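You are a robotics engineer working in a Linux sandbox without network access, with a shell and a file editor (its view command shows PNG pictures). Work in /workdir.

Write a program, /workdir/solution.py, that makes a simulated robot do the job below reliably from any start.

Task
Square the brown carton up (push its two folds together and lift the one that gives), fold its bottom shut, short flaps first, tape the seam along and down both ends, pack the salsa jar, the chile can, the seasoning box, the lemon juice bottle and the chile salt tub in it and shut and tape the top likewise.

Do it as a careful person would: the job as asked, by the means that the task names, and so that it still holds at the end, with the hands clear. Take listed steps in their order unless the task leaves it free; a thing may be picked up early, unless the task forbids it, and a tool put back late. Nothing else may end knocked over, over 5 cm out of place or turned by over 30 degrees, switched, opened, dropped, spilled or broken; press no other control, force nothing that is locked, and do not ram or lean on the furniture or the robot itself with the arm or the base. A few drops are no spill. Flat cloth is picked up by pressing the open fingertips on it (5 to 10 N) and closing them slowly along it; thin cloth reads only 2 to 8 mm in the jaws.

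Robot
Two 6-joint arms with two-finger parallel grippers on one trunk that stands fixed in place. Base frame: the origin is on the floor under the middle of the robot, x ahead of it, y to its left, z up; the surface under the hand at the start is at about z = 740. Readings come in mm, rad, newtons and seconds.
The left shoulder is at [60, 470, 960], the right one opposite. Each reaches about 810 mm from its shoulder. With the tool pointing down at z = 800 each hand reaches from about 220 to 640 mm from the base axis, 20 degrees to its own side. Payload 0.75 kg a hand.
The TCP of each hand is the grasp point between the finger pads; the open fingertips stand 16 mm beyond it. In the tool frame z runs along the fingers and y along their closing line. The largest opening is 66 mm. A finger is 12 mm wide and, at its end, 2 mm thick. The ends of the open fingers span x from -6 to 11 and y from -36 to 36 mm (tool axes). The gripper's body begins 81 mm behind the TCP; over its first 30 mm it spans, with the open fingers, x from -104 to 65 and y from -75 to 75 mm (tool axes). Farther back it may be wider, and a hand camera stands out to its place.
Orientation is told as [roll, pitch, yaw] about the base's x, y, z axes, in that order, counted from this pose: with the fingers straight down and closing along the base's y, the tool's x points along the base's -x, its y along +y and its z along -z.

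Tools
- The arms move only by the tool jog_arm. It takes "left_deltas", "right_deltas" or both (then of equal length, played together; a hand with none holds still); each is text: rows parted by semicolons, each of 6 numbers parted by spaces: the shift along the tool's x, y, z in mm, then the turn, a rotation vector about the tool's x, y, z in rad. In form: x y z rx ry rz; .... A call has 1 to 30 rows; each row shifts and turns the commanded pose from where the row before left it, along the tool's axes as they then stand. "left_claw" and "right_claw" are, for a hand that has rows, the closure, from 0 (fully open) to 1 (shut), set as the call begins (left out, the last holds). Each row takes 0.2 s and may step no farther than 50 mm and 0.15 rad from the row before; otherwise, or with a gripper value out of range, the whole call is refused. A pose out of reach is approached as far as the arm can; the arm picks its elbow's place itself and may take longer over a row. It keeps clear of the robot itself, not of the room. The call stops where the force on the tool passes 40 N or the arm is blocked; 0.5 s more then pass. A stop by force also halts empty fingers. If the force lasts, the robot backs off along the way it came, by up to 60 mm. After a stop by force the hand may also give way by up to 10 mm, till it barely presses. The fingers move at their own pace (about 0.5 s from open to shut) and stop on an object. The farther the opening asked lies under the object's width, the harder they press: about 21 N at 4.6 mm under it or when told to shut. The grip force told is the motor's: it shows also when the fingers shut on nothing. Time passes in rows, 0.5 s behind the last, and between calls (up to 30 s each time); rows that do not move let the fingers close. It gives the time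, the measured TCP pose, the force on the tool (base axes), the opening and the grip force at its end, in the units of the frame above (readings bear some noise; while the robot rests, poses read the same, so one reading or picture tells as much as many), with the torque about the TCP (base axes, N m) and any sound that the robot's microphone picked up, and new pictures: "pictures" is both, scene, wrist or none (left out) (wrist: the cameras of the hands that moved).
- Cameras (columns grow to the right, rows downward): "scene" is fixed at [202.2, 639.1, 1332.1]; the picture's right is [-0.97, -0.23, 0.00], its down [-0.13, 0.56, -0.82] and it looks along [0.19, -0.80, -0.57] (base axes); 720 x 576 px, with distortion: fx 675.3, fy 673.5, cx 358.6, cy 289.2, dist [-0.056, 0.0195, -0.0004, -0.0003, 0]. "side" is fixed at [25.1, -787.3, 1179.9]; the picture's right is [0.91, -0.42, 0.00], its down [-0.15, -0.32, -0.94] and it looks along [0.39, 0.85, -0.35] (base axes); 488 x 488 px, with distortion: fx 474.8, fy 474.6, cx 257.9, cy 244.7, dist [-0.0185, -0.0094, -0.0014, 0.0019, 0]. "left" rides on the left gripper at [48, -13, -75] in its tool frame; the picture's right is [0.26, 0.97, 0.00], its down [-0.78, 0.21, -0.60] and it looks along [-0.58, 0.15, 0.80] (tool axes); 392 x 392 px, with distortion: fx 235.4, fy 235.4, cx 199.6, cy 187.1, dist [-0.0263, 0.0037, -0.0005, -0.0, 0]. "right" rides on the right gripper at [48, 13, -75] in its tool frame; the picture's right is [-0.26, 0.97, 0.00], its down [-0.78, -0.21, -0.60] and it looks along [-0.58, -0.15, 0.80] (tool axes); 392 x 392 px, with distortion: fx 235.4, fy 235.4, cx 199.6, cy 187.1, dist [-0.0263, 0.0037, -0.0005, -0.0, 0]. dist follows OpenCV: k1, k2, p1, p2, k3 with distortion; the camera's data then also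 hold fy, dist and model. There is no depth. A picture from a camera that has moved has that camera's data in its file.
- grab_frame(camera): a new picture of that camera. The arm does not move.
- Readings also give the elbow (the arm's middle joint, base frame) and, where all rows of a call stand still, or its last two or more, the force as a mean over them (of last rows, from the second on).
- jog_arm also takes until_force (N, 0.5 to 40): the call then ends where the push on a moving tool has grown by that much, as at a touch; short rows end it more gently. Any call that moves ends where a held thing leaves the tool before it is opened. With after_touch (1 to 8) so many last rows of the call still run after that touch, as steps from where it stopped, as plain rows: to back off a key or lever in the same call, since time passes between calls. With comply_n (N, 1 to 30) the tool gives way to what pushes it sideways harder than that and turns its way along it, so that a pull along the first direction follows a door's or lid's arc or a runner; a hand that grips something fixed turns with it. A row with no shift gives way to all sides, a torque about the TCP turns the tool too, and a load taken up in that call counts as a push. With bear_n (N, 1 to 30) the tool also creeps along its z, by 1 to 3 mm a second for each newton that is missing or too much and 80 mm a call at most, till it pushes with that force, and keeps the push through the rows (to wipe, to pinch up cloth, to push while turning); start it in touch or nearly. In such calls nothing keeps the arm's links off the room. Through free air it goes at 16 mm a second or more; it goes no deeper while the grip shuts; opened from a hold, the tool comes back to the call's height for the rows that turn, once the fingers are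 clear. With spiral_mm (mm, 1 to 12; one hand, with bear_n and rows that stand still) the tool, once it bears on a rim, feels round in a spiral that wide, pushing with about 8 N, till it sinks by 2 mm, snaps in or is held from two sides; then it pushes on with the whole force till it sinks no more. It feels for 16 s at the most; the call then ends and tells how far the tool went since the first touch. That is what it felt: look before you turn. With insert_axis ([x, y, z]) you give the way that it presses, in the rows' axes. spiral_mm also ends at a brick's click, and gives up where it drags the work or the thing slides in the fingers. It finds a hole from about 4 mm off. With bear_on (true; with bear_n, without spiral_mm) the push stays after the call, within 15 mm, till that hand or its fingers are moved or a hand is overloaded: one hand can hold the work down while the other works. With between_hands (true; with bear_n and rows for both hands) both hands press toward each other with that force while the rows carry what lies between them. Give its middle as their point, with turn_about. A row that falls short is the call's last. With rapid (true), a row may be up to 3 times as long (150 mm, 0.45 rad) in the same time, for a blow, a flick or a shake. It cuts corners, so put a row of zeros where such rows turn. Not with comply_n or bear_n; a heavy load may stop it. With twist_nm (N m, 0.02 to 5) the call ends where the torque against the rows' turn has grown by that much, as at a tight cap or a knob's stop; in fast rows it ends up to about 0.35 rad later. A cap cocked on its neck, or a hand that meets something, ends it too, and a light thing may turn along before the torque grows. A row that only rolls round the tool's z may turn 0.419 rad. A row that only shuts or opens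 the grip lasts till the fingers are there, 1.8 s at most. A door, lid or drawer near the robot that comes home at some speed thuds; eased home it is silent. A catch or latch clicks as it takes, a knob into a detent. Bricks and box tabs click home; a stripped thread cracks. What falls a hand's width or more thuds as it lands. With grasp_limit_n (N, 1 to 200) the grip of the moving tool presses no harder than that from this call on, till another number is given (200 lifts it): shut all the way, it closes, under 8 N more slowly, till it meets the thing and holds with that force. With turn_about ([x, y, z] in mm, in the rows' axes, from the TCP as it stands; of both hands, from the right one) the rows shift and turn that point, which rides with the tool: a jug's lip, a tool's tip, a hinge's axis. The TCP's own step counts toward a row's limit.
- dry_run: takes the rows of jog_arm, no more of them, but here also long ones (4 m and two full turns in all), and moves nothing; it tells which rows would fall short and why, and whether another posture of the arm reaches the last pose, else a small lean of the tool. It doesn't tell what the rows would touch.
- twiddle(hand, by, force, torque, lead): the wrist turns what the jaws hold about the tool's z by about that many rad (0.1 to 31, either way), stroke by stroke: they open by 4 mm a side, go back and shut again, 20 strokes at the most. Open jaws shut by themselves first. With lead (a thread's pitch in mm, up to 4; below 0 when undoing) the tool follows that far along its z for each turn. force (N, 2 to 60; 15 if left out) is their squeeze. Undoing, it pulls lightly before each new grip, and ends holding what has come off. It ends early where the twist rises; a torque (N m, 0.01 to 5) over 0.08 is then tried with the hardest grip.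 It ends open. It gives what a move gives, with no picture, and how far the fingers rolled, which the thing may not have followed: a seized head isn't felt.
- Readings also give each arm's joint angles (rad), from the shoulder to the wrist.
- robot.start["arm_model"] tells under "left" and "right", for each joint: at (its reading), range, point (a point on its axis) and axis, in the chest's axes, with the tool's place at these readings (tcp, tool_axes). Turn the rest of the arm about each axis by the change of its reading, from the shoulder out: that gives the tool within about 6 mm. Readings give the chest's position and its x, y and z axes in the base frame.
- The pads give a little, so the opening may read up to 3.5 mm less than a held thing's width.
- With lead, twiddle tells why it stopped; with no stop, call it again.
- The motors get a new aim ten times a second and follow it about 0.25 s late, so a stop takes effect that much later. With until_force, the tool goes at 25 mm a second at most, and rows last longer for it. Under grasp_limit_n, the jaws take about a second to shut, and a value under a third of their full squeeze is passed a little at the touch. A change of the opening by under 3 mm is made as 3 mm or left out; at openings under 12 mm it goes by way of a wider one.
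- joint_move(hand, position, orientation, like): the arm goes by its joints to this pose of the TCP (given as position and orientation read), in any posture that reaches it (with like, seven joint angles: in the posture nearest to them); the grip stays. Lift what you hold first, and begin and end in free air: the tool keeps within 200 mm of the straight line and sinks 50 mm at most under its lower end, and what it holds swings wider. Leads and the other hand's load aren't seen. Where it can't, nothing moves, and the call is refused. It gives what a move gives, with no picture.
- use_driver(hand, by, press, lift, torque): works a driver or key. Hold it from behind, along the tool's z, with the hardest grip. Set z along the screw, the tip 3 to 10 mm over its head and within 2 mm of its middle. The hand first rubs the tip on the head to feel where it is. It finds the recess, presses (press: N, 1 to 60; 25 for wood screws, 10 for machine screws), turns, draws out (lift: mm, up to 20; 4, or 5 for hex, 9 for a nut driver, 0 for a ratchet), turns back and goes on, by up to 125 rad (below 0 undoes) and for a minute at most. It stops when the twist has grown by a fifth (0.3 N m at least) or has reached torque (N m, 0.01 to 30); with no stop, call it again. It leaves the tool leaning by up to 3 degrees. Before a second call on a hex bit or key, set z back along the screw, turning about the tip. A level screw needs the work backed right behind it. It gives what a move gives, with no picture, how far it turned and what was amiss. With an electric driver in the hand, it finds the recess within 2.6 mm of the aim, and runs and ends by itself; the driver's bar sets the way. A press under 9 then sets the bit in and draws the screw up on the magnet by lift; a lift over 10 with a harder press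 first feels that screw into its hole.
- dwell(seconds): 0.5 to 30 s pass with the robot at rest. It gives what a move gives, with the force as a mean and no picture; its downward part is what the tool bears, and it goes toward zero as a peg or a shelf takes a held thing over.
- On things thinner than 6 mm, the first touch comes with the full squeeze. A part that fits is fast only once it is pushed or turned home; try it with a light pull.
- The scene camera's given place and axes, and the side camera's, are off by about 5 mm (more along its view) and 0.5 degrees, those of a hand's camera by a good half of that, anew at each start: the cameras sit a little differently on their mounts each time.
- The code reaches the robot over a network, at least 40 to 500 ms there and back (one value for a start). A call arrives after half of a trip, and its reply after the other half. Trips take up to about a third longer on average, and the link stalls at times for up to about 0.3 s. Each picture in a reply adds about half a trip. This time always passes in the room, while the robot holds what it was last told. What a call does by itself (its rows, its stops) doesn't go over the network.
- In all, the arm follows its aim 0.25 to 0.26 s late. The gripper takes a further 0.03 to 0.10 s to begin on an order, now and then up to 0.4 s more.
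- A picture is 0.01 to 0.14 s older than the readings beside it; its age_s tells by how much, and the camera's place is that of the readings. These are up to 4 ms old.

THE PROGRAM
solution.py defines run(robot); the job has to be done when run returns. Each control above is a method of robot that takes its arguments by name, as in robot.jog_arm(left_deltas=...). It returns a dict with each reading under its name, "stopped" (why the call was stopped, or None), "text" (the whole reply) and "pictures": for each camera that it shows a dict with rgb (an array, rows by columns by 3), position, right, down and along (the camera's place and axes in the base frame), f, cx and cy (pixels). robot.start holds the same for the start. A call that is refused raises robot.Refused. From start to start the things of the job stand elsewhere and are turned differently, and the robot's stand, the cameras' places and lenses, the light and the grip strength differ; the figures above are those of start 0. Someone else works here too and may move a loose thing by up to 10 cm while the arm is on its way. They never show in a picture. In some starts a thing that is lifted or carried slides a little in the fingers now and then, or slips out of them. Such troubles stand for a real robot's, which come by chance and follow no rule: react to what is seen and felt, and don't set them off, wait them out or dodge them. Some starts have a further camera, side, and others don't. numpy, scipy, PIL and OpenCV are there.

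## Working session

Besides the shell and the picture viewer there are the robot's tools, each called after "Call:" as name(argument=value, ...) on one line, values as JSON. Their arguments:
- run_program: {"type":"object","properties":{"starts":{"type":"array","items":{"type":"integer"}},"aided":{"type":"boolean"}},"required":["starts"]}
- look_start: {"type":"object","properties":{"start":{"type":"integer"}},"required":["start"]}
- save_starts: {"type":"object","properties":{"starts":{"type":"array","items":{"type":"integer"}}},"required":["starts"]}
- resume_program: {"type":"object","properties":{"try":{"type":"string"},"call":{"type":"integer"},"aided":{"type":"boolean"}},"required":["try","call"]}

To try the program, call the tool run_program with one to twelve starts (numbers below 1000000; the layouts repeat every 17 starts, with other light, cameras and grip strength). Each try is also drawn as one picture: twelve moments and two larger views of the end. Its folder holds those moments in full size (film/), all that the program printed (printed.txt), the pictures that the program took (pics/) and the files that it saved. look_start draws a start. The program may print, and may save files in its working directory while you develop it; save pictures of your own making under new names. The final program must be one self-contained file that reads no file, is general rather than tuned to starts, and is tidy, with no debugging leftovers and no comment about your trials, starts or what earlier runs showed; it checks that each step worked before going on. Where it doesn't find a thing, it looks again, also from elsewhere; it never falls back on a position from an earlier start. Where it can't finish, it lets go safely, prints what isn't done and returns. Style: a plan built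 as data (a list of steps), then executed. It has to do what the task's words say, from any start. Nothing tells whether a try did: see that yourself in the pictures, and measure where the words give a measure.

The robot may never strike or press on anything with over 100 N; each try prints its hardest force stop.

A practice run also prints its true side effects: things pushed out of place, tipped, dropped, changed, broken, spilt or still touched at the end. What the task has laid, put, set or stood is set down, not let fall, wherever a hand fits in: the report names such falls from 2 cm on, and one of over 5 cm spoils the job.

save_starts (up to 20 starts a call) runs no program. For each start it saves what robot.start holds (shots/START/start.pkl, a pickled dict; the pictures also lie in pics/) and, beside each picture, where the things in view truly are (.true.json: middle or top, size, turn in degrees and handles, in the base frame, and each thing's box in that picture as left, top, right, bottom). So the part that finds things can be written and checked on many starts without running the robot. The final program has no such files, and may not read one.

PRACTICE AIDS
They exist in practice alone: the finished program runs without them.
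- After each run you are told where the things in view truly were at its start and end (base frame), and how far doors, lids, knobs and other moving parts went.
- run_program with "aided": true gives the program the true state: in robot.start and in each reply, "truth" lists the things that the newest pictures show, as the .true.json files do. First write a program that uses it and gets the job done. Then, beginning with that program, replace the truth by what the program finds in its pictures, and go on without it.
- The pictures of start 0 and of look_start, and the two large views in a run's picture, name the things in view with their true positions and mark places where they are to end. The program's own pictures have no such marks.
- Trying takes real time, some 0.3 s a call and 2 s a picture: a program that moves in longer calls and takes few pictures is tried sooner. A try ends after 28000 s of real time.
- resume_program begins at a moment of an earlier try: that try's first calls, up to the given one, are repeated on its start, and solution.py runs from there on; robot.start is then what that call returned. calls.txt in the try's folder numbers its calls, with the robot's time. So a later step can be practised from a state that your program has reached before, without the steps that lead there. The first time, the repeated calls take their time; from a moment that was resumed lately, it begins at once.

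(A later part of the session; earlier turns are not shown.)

View /workdir/runs/126_start34/film.png

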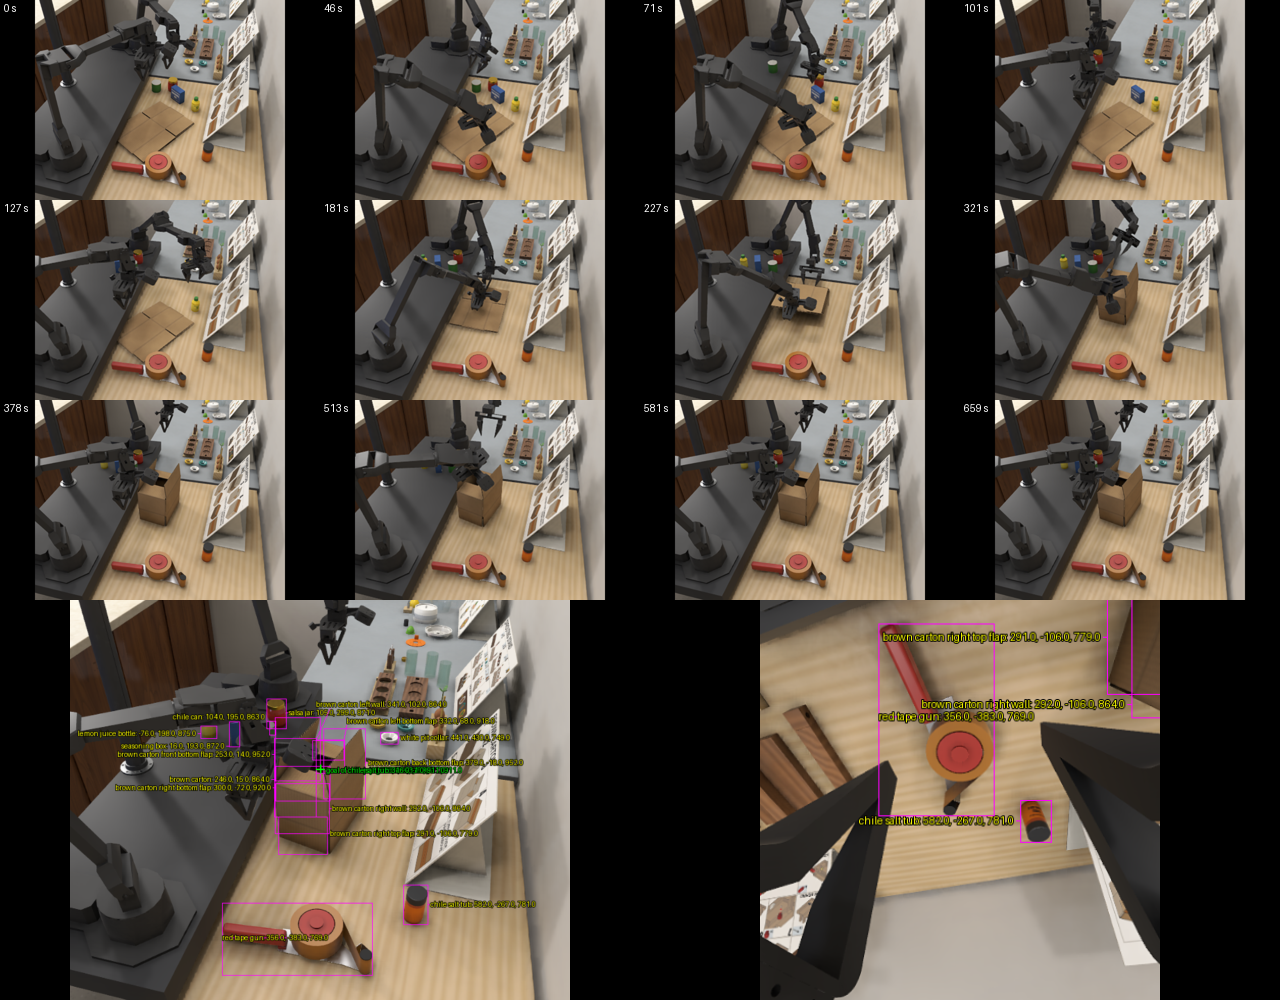

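```bash
cd /workdir; cat src/k_fold.py
```

```text
BENCH = np.array([312.0, 0.0, 0.0])


def standing(carton):
    """The middle of a standing carton, and the ways along its seam to the right and across it to the far side."""
    along = unit(level(carton.frame[:, 0]))
    along = along * -np.sign(along[1])
    return carton.middle, along, cross(UP, along)


def right_end(carton):
    """Which way along its own x a standing carton's right end lies."""
    return -np.sign(carton.frame[1, 0])


def upper_flap(carton, toward):
    """The name of the flap at the upper end of the wall that faces some way."""
    wall = WALLS[int(np.argmax(carton.plates()[1][:4, :, 2] @ toward))]
    return f"{wall} {'top' if carton.frame[2, 1] > 0 else 'bottom'}"


def upper_flaps(carton, way):
    return [upper_flap(carton, side * way) for side in (-1, 1)]


def stand_up(job):
    """Take the lying carton by its upper bottom flap and stand it on its top flaps."""
    rig, arm = job.rig, job.arms['right']
    for attempt in range(3):
        _, along, far = front_wall(job.carton)
        pinch, walls = job.carton.plates()[0][2] - 93 * far, job.carton.angles['walls']
        goal = Carton(np.array([305.0, -40.0, TABLE_Z + 123.5]), axes(AHEAD, x=heading(-90)), job.carton.angles)
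        end = goal.plates()[0][2] + 93 * UP

        def frame(pitch, along):
            far = cross(UP, along)
            return axes(mix(mix(far, -UP, pitch), -along, 25), y=-mix(UP, far, pitch))

        first, last = frame(25, along), frame(90, heading(-90))
        lifted, top = pinch + 90 * far + 90 * UP, level(end) + 1025 * UP
        rig.travel({'left': rest_pose('left'), 'right': backed(tip_at(pinch, first), 62)}, claw={'right': 66}, within=3)
        rig.go({'right': tip_at(pinch, first)}, step=15)
        rig.claw({'right': 0}, rows=2)
        if arm.gap > 1.0:
            rig.go({'right': tip_at(lifted, first)}, {'right': tip_at(level(lifted + top) / 2 + 1025 * UP, frame(55, heading(-90)))},
                   {'right': tip_at(top, last)}, {'right': tip_at(end + 14 * UP, last)}, step=16, swing=0.08)
            rig.go({'right': tip_at(end - 2 * UP, last)}, step=5)
            job.believe(goal)
        rig.claw({'right': 50})
        rig.go({'right': backed(arm.target, 65)}, step=20)
        job.observe({'walls': (walls - 15, walls + 15)})
        if job.carton.frame[2, 1] < -0.9:
            return
    raise Trouble('the carton could not be stood up')


def straddling(carton, corner, style, off, rise=0.0):
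    """Open fingertips on either side of an upright corner of the carton, so far off it."""
    lean, camera = style
    along, back = (unit(level(carton.frame[:, k])) for k in (0, 2))
    sides = corner[:, None] * [along, mix(along, back, carton.angles['walls'])]
    out, depth = unit(sides[0] + sides[1]), 27 * norm(sides[0] + sides[1]) / norm(sides[0] - sides[1])
    point = carton.middle + [LONG / 2, SHORT / 2] @ sides + (off + 8 - depth) * out + (24 + rise) * UP
    return tip_at(point, axes(mix(-UP, -out, lean), x=camera * out))


def cage(job, swing, walls, corners):
    """Cage the standing carton by two opposite corners and lead it to the bench, turning it and bending its walls.

    Tells whether its corners were in reach. A low carton that ends lengthwise is kept farther from the ledge.
    """
    rig, carton = job.rig, job.carton
    goal = BENCH + 16 * (carton.middle[2] < LEDGE_Z) * abs(heading(bearing(carton.frame[:, 0]) + swing)[0]) * AHEAD
    stages = [Carton(carton.middle + share * level(goal - carton.middle), about(2, rad(swing * share)) @ carton.frame,
                     {**carton.angles, 'walls': angle}) for share, angle in zip(np.linspace(0, 1, len(walls)), walls)]
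    first, last = stages[0], stages[-1]
    folded = min(carton.angles[flap] for flap in long_flaps(carton).values()) > 30

    def way(corner, style):
        return ([straddling(first, corner, style, 45, 45), straddling(first, corner, style, 14)]
                + [straddling(stage, corner, style, -4) for stage in stages]
                + [straddling(last, corner, style, 12, 8), straddling(last, corner, style, 45, 55)])

    def best_way(hand, corner):
        ways = [way(corner, style) for style in itertools.product((28, 40) if folded else (50, 60), (-1, 1))]
        rooms = [min(rig.workable(hand, poses, 54, ['carton']) or -100, 25) - rig.effort(hand, poses[0]) / 2
                 if rig.posture(hand, poses[0]) is not None else -100 for poses in ways]
        return max(rooms), ways[int(np.argmax(rooms))]

    choices = [(-100, None)]
    for corner in np.array(corners):
        leftward = np.mean([straddling(stage, corner, (0, 1), 0)[0][1] - stage.middle[1] for stage in stages])
        if leftward > 40:
            (left, lefts), (right, rights) = best_way('left', corner), best_way('right', -corner)
            choices.append((min(left, right) + leftward / 20, [dict(zip(HANDS, poses)) for poses in zip(lefts, rights)]))
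    room, stations = max(choices, key=lambda choice: choice[0])
    if room < -10:
        return False
    rig.travel(stations[0], claw=dict.fromkeys(HANDS, 54))
    rig.go(stations[1], step=14)
    rig.go(stations[2], *stations[2:-2], step=9)
    rig.go(*stations[-2:], step=16)
    job.believe(last)
    return True


def slide(job, swing):
    """Lead the standing carton to the bench and turn it by a swing, or by as much of it as the hands reach."""
    corners, walls = list(itertools.product((-1, 1), repeat=2)), [job.carton.angles['walls']] * 7
    require(any(cage(job, share * swing, walls, corners) for share in (1, 0.85, 0.6, 0.3, 0.15, 0)), 'the carton is out of reach')
    job.observe()


def true_up(job):
    """Squeeze the sharp corners of the standing carton together until it rests square."""
    for peak in (118, 126, 132, None):
        begin = job.carton.angles['walls']
        if begin > 84:
            return
        require(peak, 'the standing carton does not stay square')
        swing = wrap(-85 - bearing(job.carton.frame[:, 0]), 180)
        if abs(swing) > 20:
            slide(job, swing)
            swing = wrap(-85 - bearing(job.carton.frame[:, 0]), 180)
        walls = [begin, begin + 10, 100, 112, peak, peak, peak, 112, 100, 86]
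        require(cage(job, swing, walls, [(1, 1), (-1, -1)]), 'the sharp corners of the carton are out of reach')
        job.observe({'walls': (60, 104)})


def centre(job, end=None):
    """Bring the standing carton to the bench with its seam across, and with a given end or the nearest at the right."""
    end = end or right_end(job.carton)
    for attempt in range(8):
        swing = wrap(-90 - bearing(end * job.carton.frame[:, 0]))
        if np.abs((BENCH - job.carton.middle)[:2] / [22, 50]).max() < 1 and abs(swing) < 8:
            return
        slide(job, swing if abs(swing) < 110 else swing % 360 / 2 if abs(swing) > 150 else swing / 2)
    raise Trouble('the carton could not be slid into place')


def turn_round(job):
    """Turn the standing carton until the end that has no tape yet is at the right."""
    centre(job, -job.taped_end)


def tucking(carton, inward, height, lean, gap=66.0):
    """Both hands' inner fingertips, so far inside the short walls and so high over the short flaps' hinges."""
    middle, along, far = standing(carton)
    station = {}
    for hand, side in SIDE.items():
        frame = leaning(-side * along, lean, -far)
        point = middle + side * (105 - inward) * along + (49 + height) * UP
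        station[hand] = tip_at(point, frame, np.sign(frame[:, 1] @ along) * -side * (gap / 2 + 1))
    return station


def fold_short_flaps(job):
    """Push the short flaps into the empty carton and crease them against their walls, so that they stay shut."""
    rig = job.rig
    for attempt in range(3):
        true_up(job)
        centre(job)
        carton = job.carton
        flaps = upper_flaps(carton, standing(carton)[1])
        way = [(-25, 60, 35), (5, 56, 35), (25, 50, 32), (42, 33, 28), (48, 5, 25), (46, -15, 25), (42, -30, 25)]
        rig.travel(tucking(carton, -25, 105, 35), claw=dict.fromkeys(HANDS, 66), within=4)
        rig.go(*[tucking(carton, *point) for point in way], step=10)
        for gap in (54, 42, 29):
            rig.go(tucking(carton, 42 - 0.9 * (66 - gap), -30 - 0.2 * (66 - gap), 25, gap), step=6, claw=dict.fromkeys(HANDS, gap))
        rig.go(tucking(carton, 42, -30, 25), step=8, claw=dict.fromkeys(HANDS, 66))
        rig.go(tucking(carton, 46, 5, 25), tucking(carton, 46, 100, 25), step=14)
        job.believe(carton.set({'walls': 89.0, **dict.fromkeys(flaps, 90.0)}))
        job.observe({'walls': (66, 100), **dict.fromkeys(flaps, (0, 120))})
        if min(job.carton.angles[flap] for flap in flaps) > 78:
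            return
    raise Trouble('the short flaps do not stay down')


def on_long_flap(carton, hand, angle, radius, off=0.0):
    """A point on the long flap that a hand works on (the right one has the far flap), and the way along that flap."""
    middle, _, far = standing(carton)
    out = SIDE[hand] * far
    away = mix(UP, -out, angle)
    return middle + 53 * UP + 71.5 * out + radius * away + off * mix(out, UP, angle), away


def pinching(carton, hand, lean, angle, back=0.0):
    """A hand's grip on the corner of its long flap."""
    (point, away), side = on_long_flap(carton, hand, angle, 54), SIDE[hand] * standing(carton)[1]
    return backed(tip_at(point + 74 * side, axes(mix(-away, -side, lean), x=SIDE[hand] * away)), back)


def pinch_lean(job, hand, begin):
    """A lean of the grip on a long flap that keeps the wrist well bent while the flap is rolled."""
    for room, lean in itertools.product((0.25, 0.08), (55, 48, 62, 41, 69, 75)):
        way = [pinching(job.carton, hand, lean, *at) for at in ((begin, 65), (begin, 0), (27, 0), (54, 0), (27, 0), (27, 70))]
        if job.rig.workable(hand, way, room=room):
            return lean
    raise Trouble('the long flaps are out of reach')


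def long_flaps(carton):
    return dict(zip(HANDS, upper_flaps(carton, standing(carton)[2])))


def start_long_flaps(job):
    """Roll the long flaps inward by their corners, so that they keep a slant."""
    rig = job.rig
    for attempt in range(3):
        centre(job)
        carton, flaps = job.carton, long_flaps(job.carton)
        begin = {hand: min(carton.angles[flaps[hand]], 35) for hand in HANDS}
        leans = {hand: pinch_lean(job, hand, begin[hand]) for hand in HANDS}

        def grips(angle, share=1.0, back=0.0):
            return {hand: pinching(carton, hand, leans[hand], begin[hand] + (angle - begin[hand]) * share, back) for hand in HANDS}

        rig.travel(grips(0, 0, 65), claw=dict.fromkeys(HANDS, 50), within=3)
        rig.go(grips(0, 0), step=16)
        rig.claw(dict.fromkeys(HANDS, 0), rows=2)
        rig.go(grips(54, 0.35), grips(54, 0.7), grips(54), grips(54), grips(30), step=8, swing=0.08)
        rig.claw(dict.fromkeys(HANDS, 30))
        rig.go(grips(27, 1, 70), step=16)
        job.believe(carton.set(dict.fromkeys(flaps.values(), 25.0)))
        job.observe(dict.fromkeys(flaps.values(), (-12, 60)))
        if min(job.carton.angles[flap] for flap in flaps.values()) > 16:
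            return
    raise Trouble('the long flaps could not be started')


def creasing(carton, hand, angle, off=7.0):
    """A hand's shut fingertips on the outside of its long flap."""
    _, along, far = standing(carton)
    point = on_long_flap(carton, hand, angle, 55, off)[0] + 8 * SIDE[hand] * along
    return tip_at(point, leaning(-SIDE[hand] * along, 41, -far))


def fold_long_flaps(job):
    """Press both long flaps down, so that they stay half shut; if the near one stands upright, the far one goes first."""
    rig = job.rig
    for attempt in range(3):
        centre(job)
        carton, flaps, far = job.carton, long_flaps(job.carton), standing(job.carton)[2]
        begin = {hand: carton.angles[flaps[hand]] for hand in HANDS}
        rig.travel({hand: raised(creasing(carton, hand, begin[hand], 20), 40.0) for hand in HANDS}, claw=dict.fromkeys(HANDS, 0), within=2.5)
        rig.go(*[{hand: creasing(carton, hand, begin[hand], off) for hand in HANDS} for off in (20, 7)], step=12)
        lead = 0 if begin['left'] > 15 else 101
        for angle in (-30, -10, 20, 42, 60, 76, 91)[0 if lead else 3:]:
            angles = {'left': max(angle, begin['left']), 'right': np.clip(angle + lead, begin['right'], 91)}
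            rig.go({hand: creasing(carton, hand, angles[hand]) for hand in HANDS}, step=5,
                   push={hand: -9.0 * (angles[hand] > 15) * mix(SIDE[hand] * far, UP, angles[hand]) for hand in HANDS})
        rig.shift({hand: 75 * UP + 35 * SIDE[hand] * far for hand in HANDS}, step=14)
        job.believe(carton.set(dict.fromkeys(flaps.values(), 50.0)))
        job.observe(dict.fromkeys(flaps.values(), (0, 85)))
        if min(job.carton.angles[flap] for flap in flaps.values()) > 40:
            return
    raise Trouble('the long flaps do not stay folded')


def holding(carton, at, height, across=0.0):
    """The left hand's open fingertips on either side of the seam."""
    middle, along, far = standing(carton)
    return tip_at(middle + at * along + across * far + (56 + height) * UP, leaning(along, 35, along))


def hold_shut(job):
    """Press both long flaps down with the left hand, which stays there."""
    rig, carton = job.rig, job.carton
    rig.travel({'left': holding(carton, -72, 75)}, claw={'left': 66}, within=2.5)
    rig.go({'left': holding(carton, -72, 30)}, step=12)
    rig.go({'left': holding(carton, -72, 4)}, step=6, push={'left': -16.0 * UP})
    shorts = {flap: max(carton.angles[flap], 91.0) for flap in upper_flaps(carton, standing(carton)[1])}
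    job.believe(carton.set({**shorts, **dict.fromkeys(long_flaps(carton).values(), 90.0)}))
```

```bash
cd /workdir; cat runs/126_start34/printed.txt | tail -60; cat dev/full.py; cat dev/harness.py
```

```text
Trouble in the step "start the long bottom flaps": the long flaps could not be started
Trouble in the step "start the long bottom flaps": the long flaps could not be started
Trouble in the step "start the long bottom flaps": the long flaps could not be started
Trouble in the step "start the long bottom flaps": the long flaps could not be started
Not done: start the long bottom flaps; fold the long bottom flaps; tape half of the bottom; turn the carton round; tape the other half of the bottom; turn the carton over; spread the top flaps; pack the salsa jar; pack the chile can; pack the seasoning box; pack the lemon juice bottle; pack the chile salt tub; fold the short top flaps; fold the far top flap over them; fold the long top flaps; tape half of the top; turn the carton round; tape the other half of the top; put the tape gun back
import sys,io; sys.path.insert(0,'/workdir/dev')
from harness import *
def run(robot):
    out=sys.stdout; sys.stdout=open('full.txt','w')
    try: job,k=begin(robot); steps(job,k,retry=True)
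    finally:
        sys.stdout.close(); sys.stdout=out; L=open('full.txt').read().splitlines()
        print('\n'.join(l[:170] for l in L if not l.startswith(('==','   b','  gun')) and not l.endswith('True')))
        print(' '.join(l.split()[1]+':'+l.split()[2][1:-2] for l in L if l.startswith('==')))
"""dev runner: runs PLAN steps, saves the job after each step for resumes, logs truth"""
import sys,types,pickle,glob,time,resource,traceback,os
import numpy as np
resource.setrlimit(resource.RLIMIT_CPU,(900,900))
B=types.ModuleType('built'); sys.modules['built']=B
for _f in sorted(glob.glob('/workdir/src/*.py')): exec(compile(open(_f).read(),_f,'exec'),B.__dict__)
globals().update({k:v for k,v in B.__dict__.items() if not k.startswith('__')})
np.set_printoptions(precision=1,suppress=True,linewidth=220)
f0=lambda a:','.join('%.0f'%x for x in np.ravel(a))
class Proxy:
    def __init__(s,robot): s.robot=robot; s.start=s.last=robot.start; s.Refused=robot.Refused; s.T={}; s.fresh={}; s.log=[]
    def __getattr__(s,n):
        if n.startswith('__'): raise AttributeError(n)
        def call(**k):
            r=getattr(s.robot,n)(**k); s.last=r if 'time_s' in r else s.last
            if n=='grab_frame': s.fresh={t['name']:t for t in r.get('truth') or []}; s.T.update(s.fresh)
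            if r.get('stopped'): print('  STOP',r['time_s'],r['stopped'][:150])
            for l in r.get('text','').split('\n'):
                if ('heard' in l and l.replace('rip','').replace('snap','').strip(' ,')!='heard:') or 'short' in l: print('  ',r['time_s'],l[:150])
            s.log.append((n,k,{a:b for a,b in r.items() if a not in('pictures','text')})); return r
        return call
SEEN=[]; _pic=B.Rig.picture
def _keep(s,camera): p=_pic(s,camera); p.time=s.robot.last['time_s']; p.truth=dict(s.robot.fresh); p.pose=s.calibration.camera(p); SEEN.append(p); return p
B.Rig.picture=_keep
def key(r): return np.r_[r['time_s']/1.5,np.r_[r['left_joint angles'],r['right_joint angles']]/.01]
def save(job,k):
    P=job.rig.robot; job.rig.robot=None
    if type(P.robot).__name__!='Fake':
        pickle.dump((job,k,P.T),open('job_%07.1f.pkl'%P.last['time_s'],'wb')); np.save('job_%07.1f.npy'%P.last['time_s'],key(P.last)); pickle.dump(P.log,open('log.pkl','wb')); pickle.dump(SEEN,open('seen_%07.1f.pkl'%P.last['time_s'],'wb')); SEEN.clear()
    job.rig.robot=P
B.Picture.__getstate__=lambda s:{k:v for k,v in s.__dict__.items() if k!='tones'}
def _set(s,d):
    s.__dict__.update(d); l=np.log(cv2.GaussianBlur(s.rgb.astype(np.float32),(0,0),0.8)+10); s.tones=np.dstack([l.mean(-1),l[...,0]-l[...,1],l[...,1]-l[...,2]])
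B.Picture.__setstate__=_set
def load(run,t=None):
    fs=sorted(glob.glob(f'/workdir/runs/{run}*/job_*.pkl')); f=fs[-1] if t is None else min(fs,key=lambda f:abs(float(f[-11:-4])-t))
    return pickle.load(open(f,'rb'))
B.Thing.upset=(np.zeros(3),np.eye(3)); B.Arm.adrift=False; B.Arm.cargo=[]; B.Arm.point=np.zeros(3)
def begin(robot):
    P=Proxy(robot)
    if 'job' in vars(robot): job,k,P.T=robot.job
    elif robot.start['time_s']==0: return B.Job(P),0
    else:
        d,f=min((np.abs(np.load(f)-key(robot.start)).max(),f) for f in sorted(glob.glob('/workdir/runs/*/job_*.npy'))[::-1]); print('state',f[14:],'%.1f'%d); assert d<2
        job,k,P.T=pickle.load(open(f[:-3]+'pkl','rb'))
    for t in B.groceries(): g=job.groceries[t.name]; g.grip,g.depth,g.parts,g.squeeze=t.grip,t.depth,t.parts,t.squeeze; job.gun.squeeze=200
    job.rig.robot=P; job.rig.note(robot.start); job.__dict__.setdefault('taped_end',0); job.__dict__.setdefault('strip_unchecked',False); return job,k
def truth(job,tag='',cam=None):
    P=job.rig.robot
    if cam: P.grab_frame(camera=cam)
    T=P.fresh; c=T.get('brown carton'); o=f"{tag} t={P.last['time_s']:.0f} "
    if c: o+=f"C {f0(c['centre'])} y{c['yaw']:.0f} t{c['tilt']} "
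    w=[180-t['now'] if 'back' in n else t['now'] for n,t in T.items() if n.endswith('wall')]
    if w: o+='a=%.0f'%w[0]
    o+=''.join(f" {''.join(x[0] for x in n.split()[2:4]).upper()}={t['now']:.0f}" for n,t in sorted(T.items()) if 'flap' in n and abs(t['now'])>2.5 and not('bottom' in n and c and c['centre'][2]<815 and t['now']>85))
    if c and c['centre'][2]>785 and c['centre'][2]<815:
        for n in job.groceries:
            t=T.get(n)
            if t and norm(level(np.array(t['centre'])-c['centre']))<150: o+=f" {n.split()[-1]} {f0(t['centre'])}"+(f" t{t['tilt']}" if t.get('tilt',0)>2 else '')
    for h in getattr(job,'watch',()):
        a=job.arms[h]
        if a.pose[0][2]<1010: o+=f" |{h[0]} tip {f0(a.tip())} d{f0(a.target[0]-a.pose[0])} F{f0(a.force)} g{a.gap:.0f}"
    print(o)
def belief(job):
    c=job.carton
    if c is not None: print('   b',f0(c.plates()[0][0]),'y%.0f'%bearing(c.frame[:,0]),'a=%.0f'%c.angles['walls'],' '.join(f"{''.join(x[0] for x in n.split()).upper()}={a:.0f}" for n,a in sorted(c.angles.items()) if n!='walls' and abs(a)>2.5 and not('bottom' in n and c.frame[2,1]>.5)))
def where(): return ''.join(l[:150].strip()+' / ' for l in traceback.format_exc().splitlines()[3:] if l.strip().startswith('File') and 'a_math' not in l).replace('File "/workdir/src/','').replace('", line ',':').replace('.py','')
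def loud(fn):
    def f(job,*a):
        try: fn(job,*a)
        except Exception: print('  !!',where()); truth(job,'  !!','scene'); belief(job); raise
    return f
_acc=B.Job.accept
def _accept(s,fit):
    ok=_acc(s,fit); P=s.rig.robot
    if type(P.robot).__name__!='Fake' and (not ok or fit.score()<.5): print(f"  fit t={P.last['time_s']:.0f} {fit.score():.2f} n{fit.counts.sum():.0f}",ok)
    return ok
B.Job.accept=_accept
_tp=B.taped
def _taped(job,p): ok=_tp(job,p); ok or print('  not taped'); return ok
B.taped=_taped
def steps(job,k,last=99,retry=False):
    P=job.rig.robot
    for i in range(k,min(last+1,len(B.PLAN))):
        name,fn,*a=B.PLAN[i]; c0=time.process_time(); t0=P.last['time_s']
        try: assert B.perform(job,name,loud(fn),*a) if retry else fn(job,*a) is None
        except Exception: print('FAILED',i,name); print(where(),traceback.format_exc().splitlines()[-1][:130]); save(job,i); truth(job,'','scene'); belief(job); return False
        P.grab_frame(camera='scene'); save(job,i+1); truth(job,f"== {i} ({P.last['time_s']-t0:.0f}s) {P.last['time_s']}"); i in(1,2) or 15<i<21 or belief(job)
    return True
def trace(job,hands='lr',cam='scene'):
    "truth after every Rig.go"
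    go=B.Rig.go; job.watch=[h for h in HANDS if h[0] in hands]
    def g(s,*a,**k):
        r=go(s,*a,**k); truth(job,'  L%d'%[f.lineno for f in traceback.extract_stack() if 'f_rig' not in f.filename][-2],cam); return r
    B.Rig.go=g
def gun_truth(job):
    P=job.rig.robot; g=P.fresh.get('red tape gun')
    if not g or not g.get('handles'): return None
    c=np.array(g['centre']); d=np.array(g['handles'][0])-c; p,R=job.arms['right'].pose
    z=-R[:,0]; e=unit(-d); z=unit(z-e*(z@e)); f=np.cross(z,e); a=np.arctan2(16.9,93.8)
    x=e*np.cos(a)-f*np.sin(a); Rg=np.column_stack([x,np.cross(z,x),z]); return c+Rg@[141.5,-50.5,0],Rg
def gun_st(job,tag,cam='scene'):
    P=job.rig.robot; r=P.grab_frame(camera=cam); G=gun_truth(job); a=job.arms['right']; p,R=a.pose; T=P.T
    from PIL import Image; Image.fromarray(r['pictures'][cam]['rgb']).save(tag+'.png')
    Mt=(np.array(T['brown carton']['centre'])+T['brown carton back wall']['centre'])/2; ut=heading(T['brown carton']['yaw']); ut*=-np.sign(ut[1])
    M,u,v=B.standing(job.carton); o,F=job.gun.hold; d=p+R@(o+F@B.GUN_ROLLER)-M
    s=f"{tag} t={P.last['time_s']:.0f} bel {f0([d@u,d@v,d[2]-55])}"
    if G: d=G[0]-Mt; s+=f" true {f0([d@ut,d@cross(UP,ut),d[2]-55])} n{np.degrees(np.arctan2(-G[1][2,1],-G[1][2,0])):.0f}"
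    s+=f" M {f0(Mt)} y{T['brown carton']['yaw']:.0f} "+' '.join(f"{t['now']:.0f}" for n,t in sorted(T.items()) if 'flap' in n and abs(t['now'])>5 and ('front' in n or 'back' in n))
    job.gerr=(G[0]-Mt)-(p+R@(o+F@B.GUN_ROLLER)-M) if G else np.zeros(3)
    print(s,'d',f0(a.target[0]-p),'F',f0(a.force),'g%.1f'%a.gap,[(n,t.get('centre'),t.get('size')) for n,t in P.fresh.items() if 'tape' in n and 'gun' not in n] or '')
_mg=B.measure_gun
def _measure(job,pics):
    sc=_mg(job,pics)
    if sc<800 or np.abs((job.gun.seat-B.GUN_SEAT)/[14,9,12,3,7,5]).max()>1: print('  gun %.0f'%sc,f0(job.gun.seat))
    return sc
B.measure_gun=_measure
```

```bash
cd /workdir; grep -h "^== 9 " runs/1[12]*/full.txt | head -40; for d in runs/11[5-9]* runs/12[0-5]*; do [ -f $d/full.txt ] && echo -n "$d: " && grep "^== 9 " $d/full.txt; done; ls runs/126_start34; grep -n "left_claw\|right_claw" runs/126_start34/calls.txt | head -3; sed -n 1,5p runs/126_start34/calls.txt
```

```text
== 9 (22s) 342.4 t=342 C 240,-1,864 y-85 t90 a=88 BB=21 FB=22 LB=86 RB=85
== 9 (20s) 298.4 t=298 C 239,-1,864 y-85 t90 a=89 BB=22 FB=22 LB=86 RB=84
== 9 (20s) 283.2 t=283 C 236,0,864 y-87 t90 a=89 BB=21 FB=21 LB=84 RB=84
== 9 (19s) 287.4 t=287 C 237,-2,864 y-87 t90 a=89 BB=22 FB=22 LB=84 RB=85
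== 9 (18s) 253.2 t=253 C 247,1,864 y-87 t90 a=89 BB=22 FB=21 LB=84 RB=85
== 9 (18s) 245.7 t=246 C 239,2,864 y-88 t90 a=89 BB=22 FB=21 LB=85 RB=85
== 9 (22s) 324.0 t=324 C 236,-5,864 y-87 t90 a=89 BB=22 FB=22 LB=87 RB=87
== 9 (20s) 341.9 t=342 C 237,-3,864 y-87 t90 a=89 BB=22 FB=22 LB=85 RB=86
runs/121_start13: == 9 (22s) 342.4 t=342 C 240,-1,864 y-85 t90 a=88 BB=21 FB=22 LB=86 RB=85
runs/121_start14: == 9 (20s) 298.4 t=298 C 239,-1,864 y-85 t90 a=89 BB=22 FB=22 LB=86 RB=84
runs/121_start15: == 9 (20s) 283.2 t=283 C 236,0,864 y-87 t90 a=89 BB=21 FB=21 LB=84 RB=84
runs/121_start16: == 9 (19s) 287.4 t=287 C 237,-2,864 y-87 t90 a=89 BB=22 FB=22 LB=84 RB=85
runs/125_start18: == 9 (18s) 253.2 t=253 C 247,1,864 y-87 t90 a=89 BB=22 FB=21 LB=84 RB=85
runs/125_start19: == 9 (18s) 245.7 t=246 C 239,2,864 y-88 t90 a=89 BB=22 FB=21 LB=85 RB=85
runs/125_start20: == 9 (22s) 324.0 t=324 C 236,-5,864 y-87 t90 a=89 BB=22 FB=22 LB=87 RB=87
runs/125_start21: == 9 (20s) 341.9 t=342 C 237,-3,864 y-87 t90 a=89 BB=22 FB=22 LB=85 RB=86
calls.txt
film
film.png
pics
printed.txt
solution.py
1 0.8 s joint_move
2 1.6 s joint_move
3 5.4 s jog_arm
4 5.5 s grab_frame
5 5.6 s grab_frame
```

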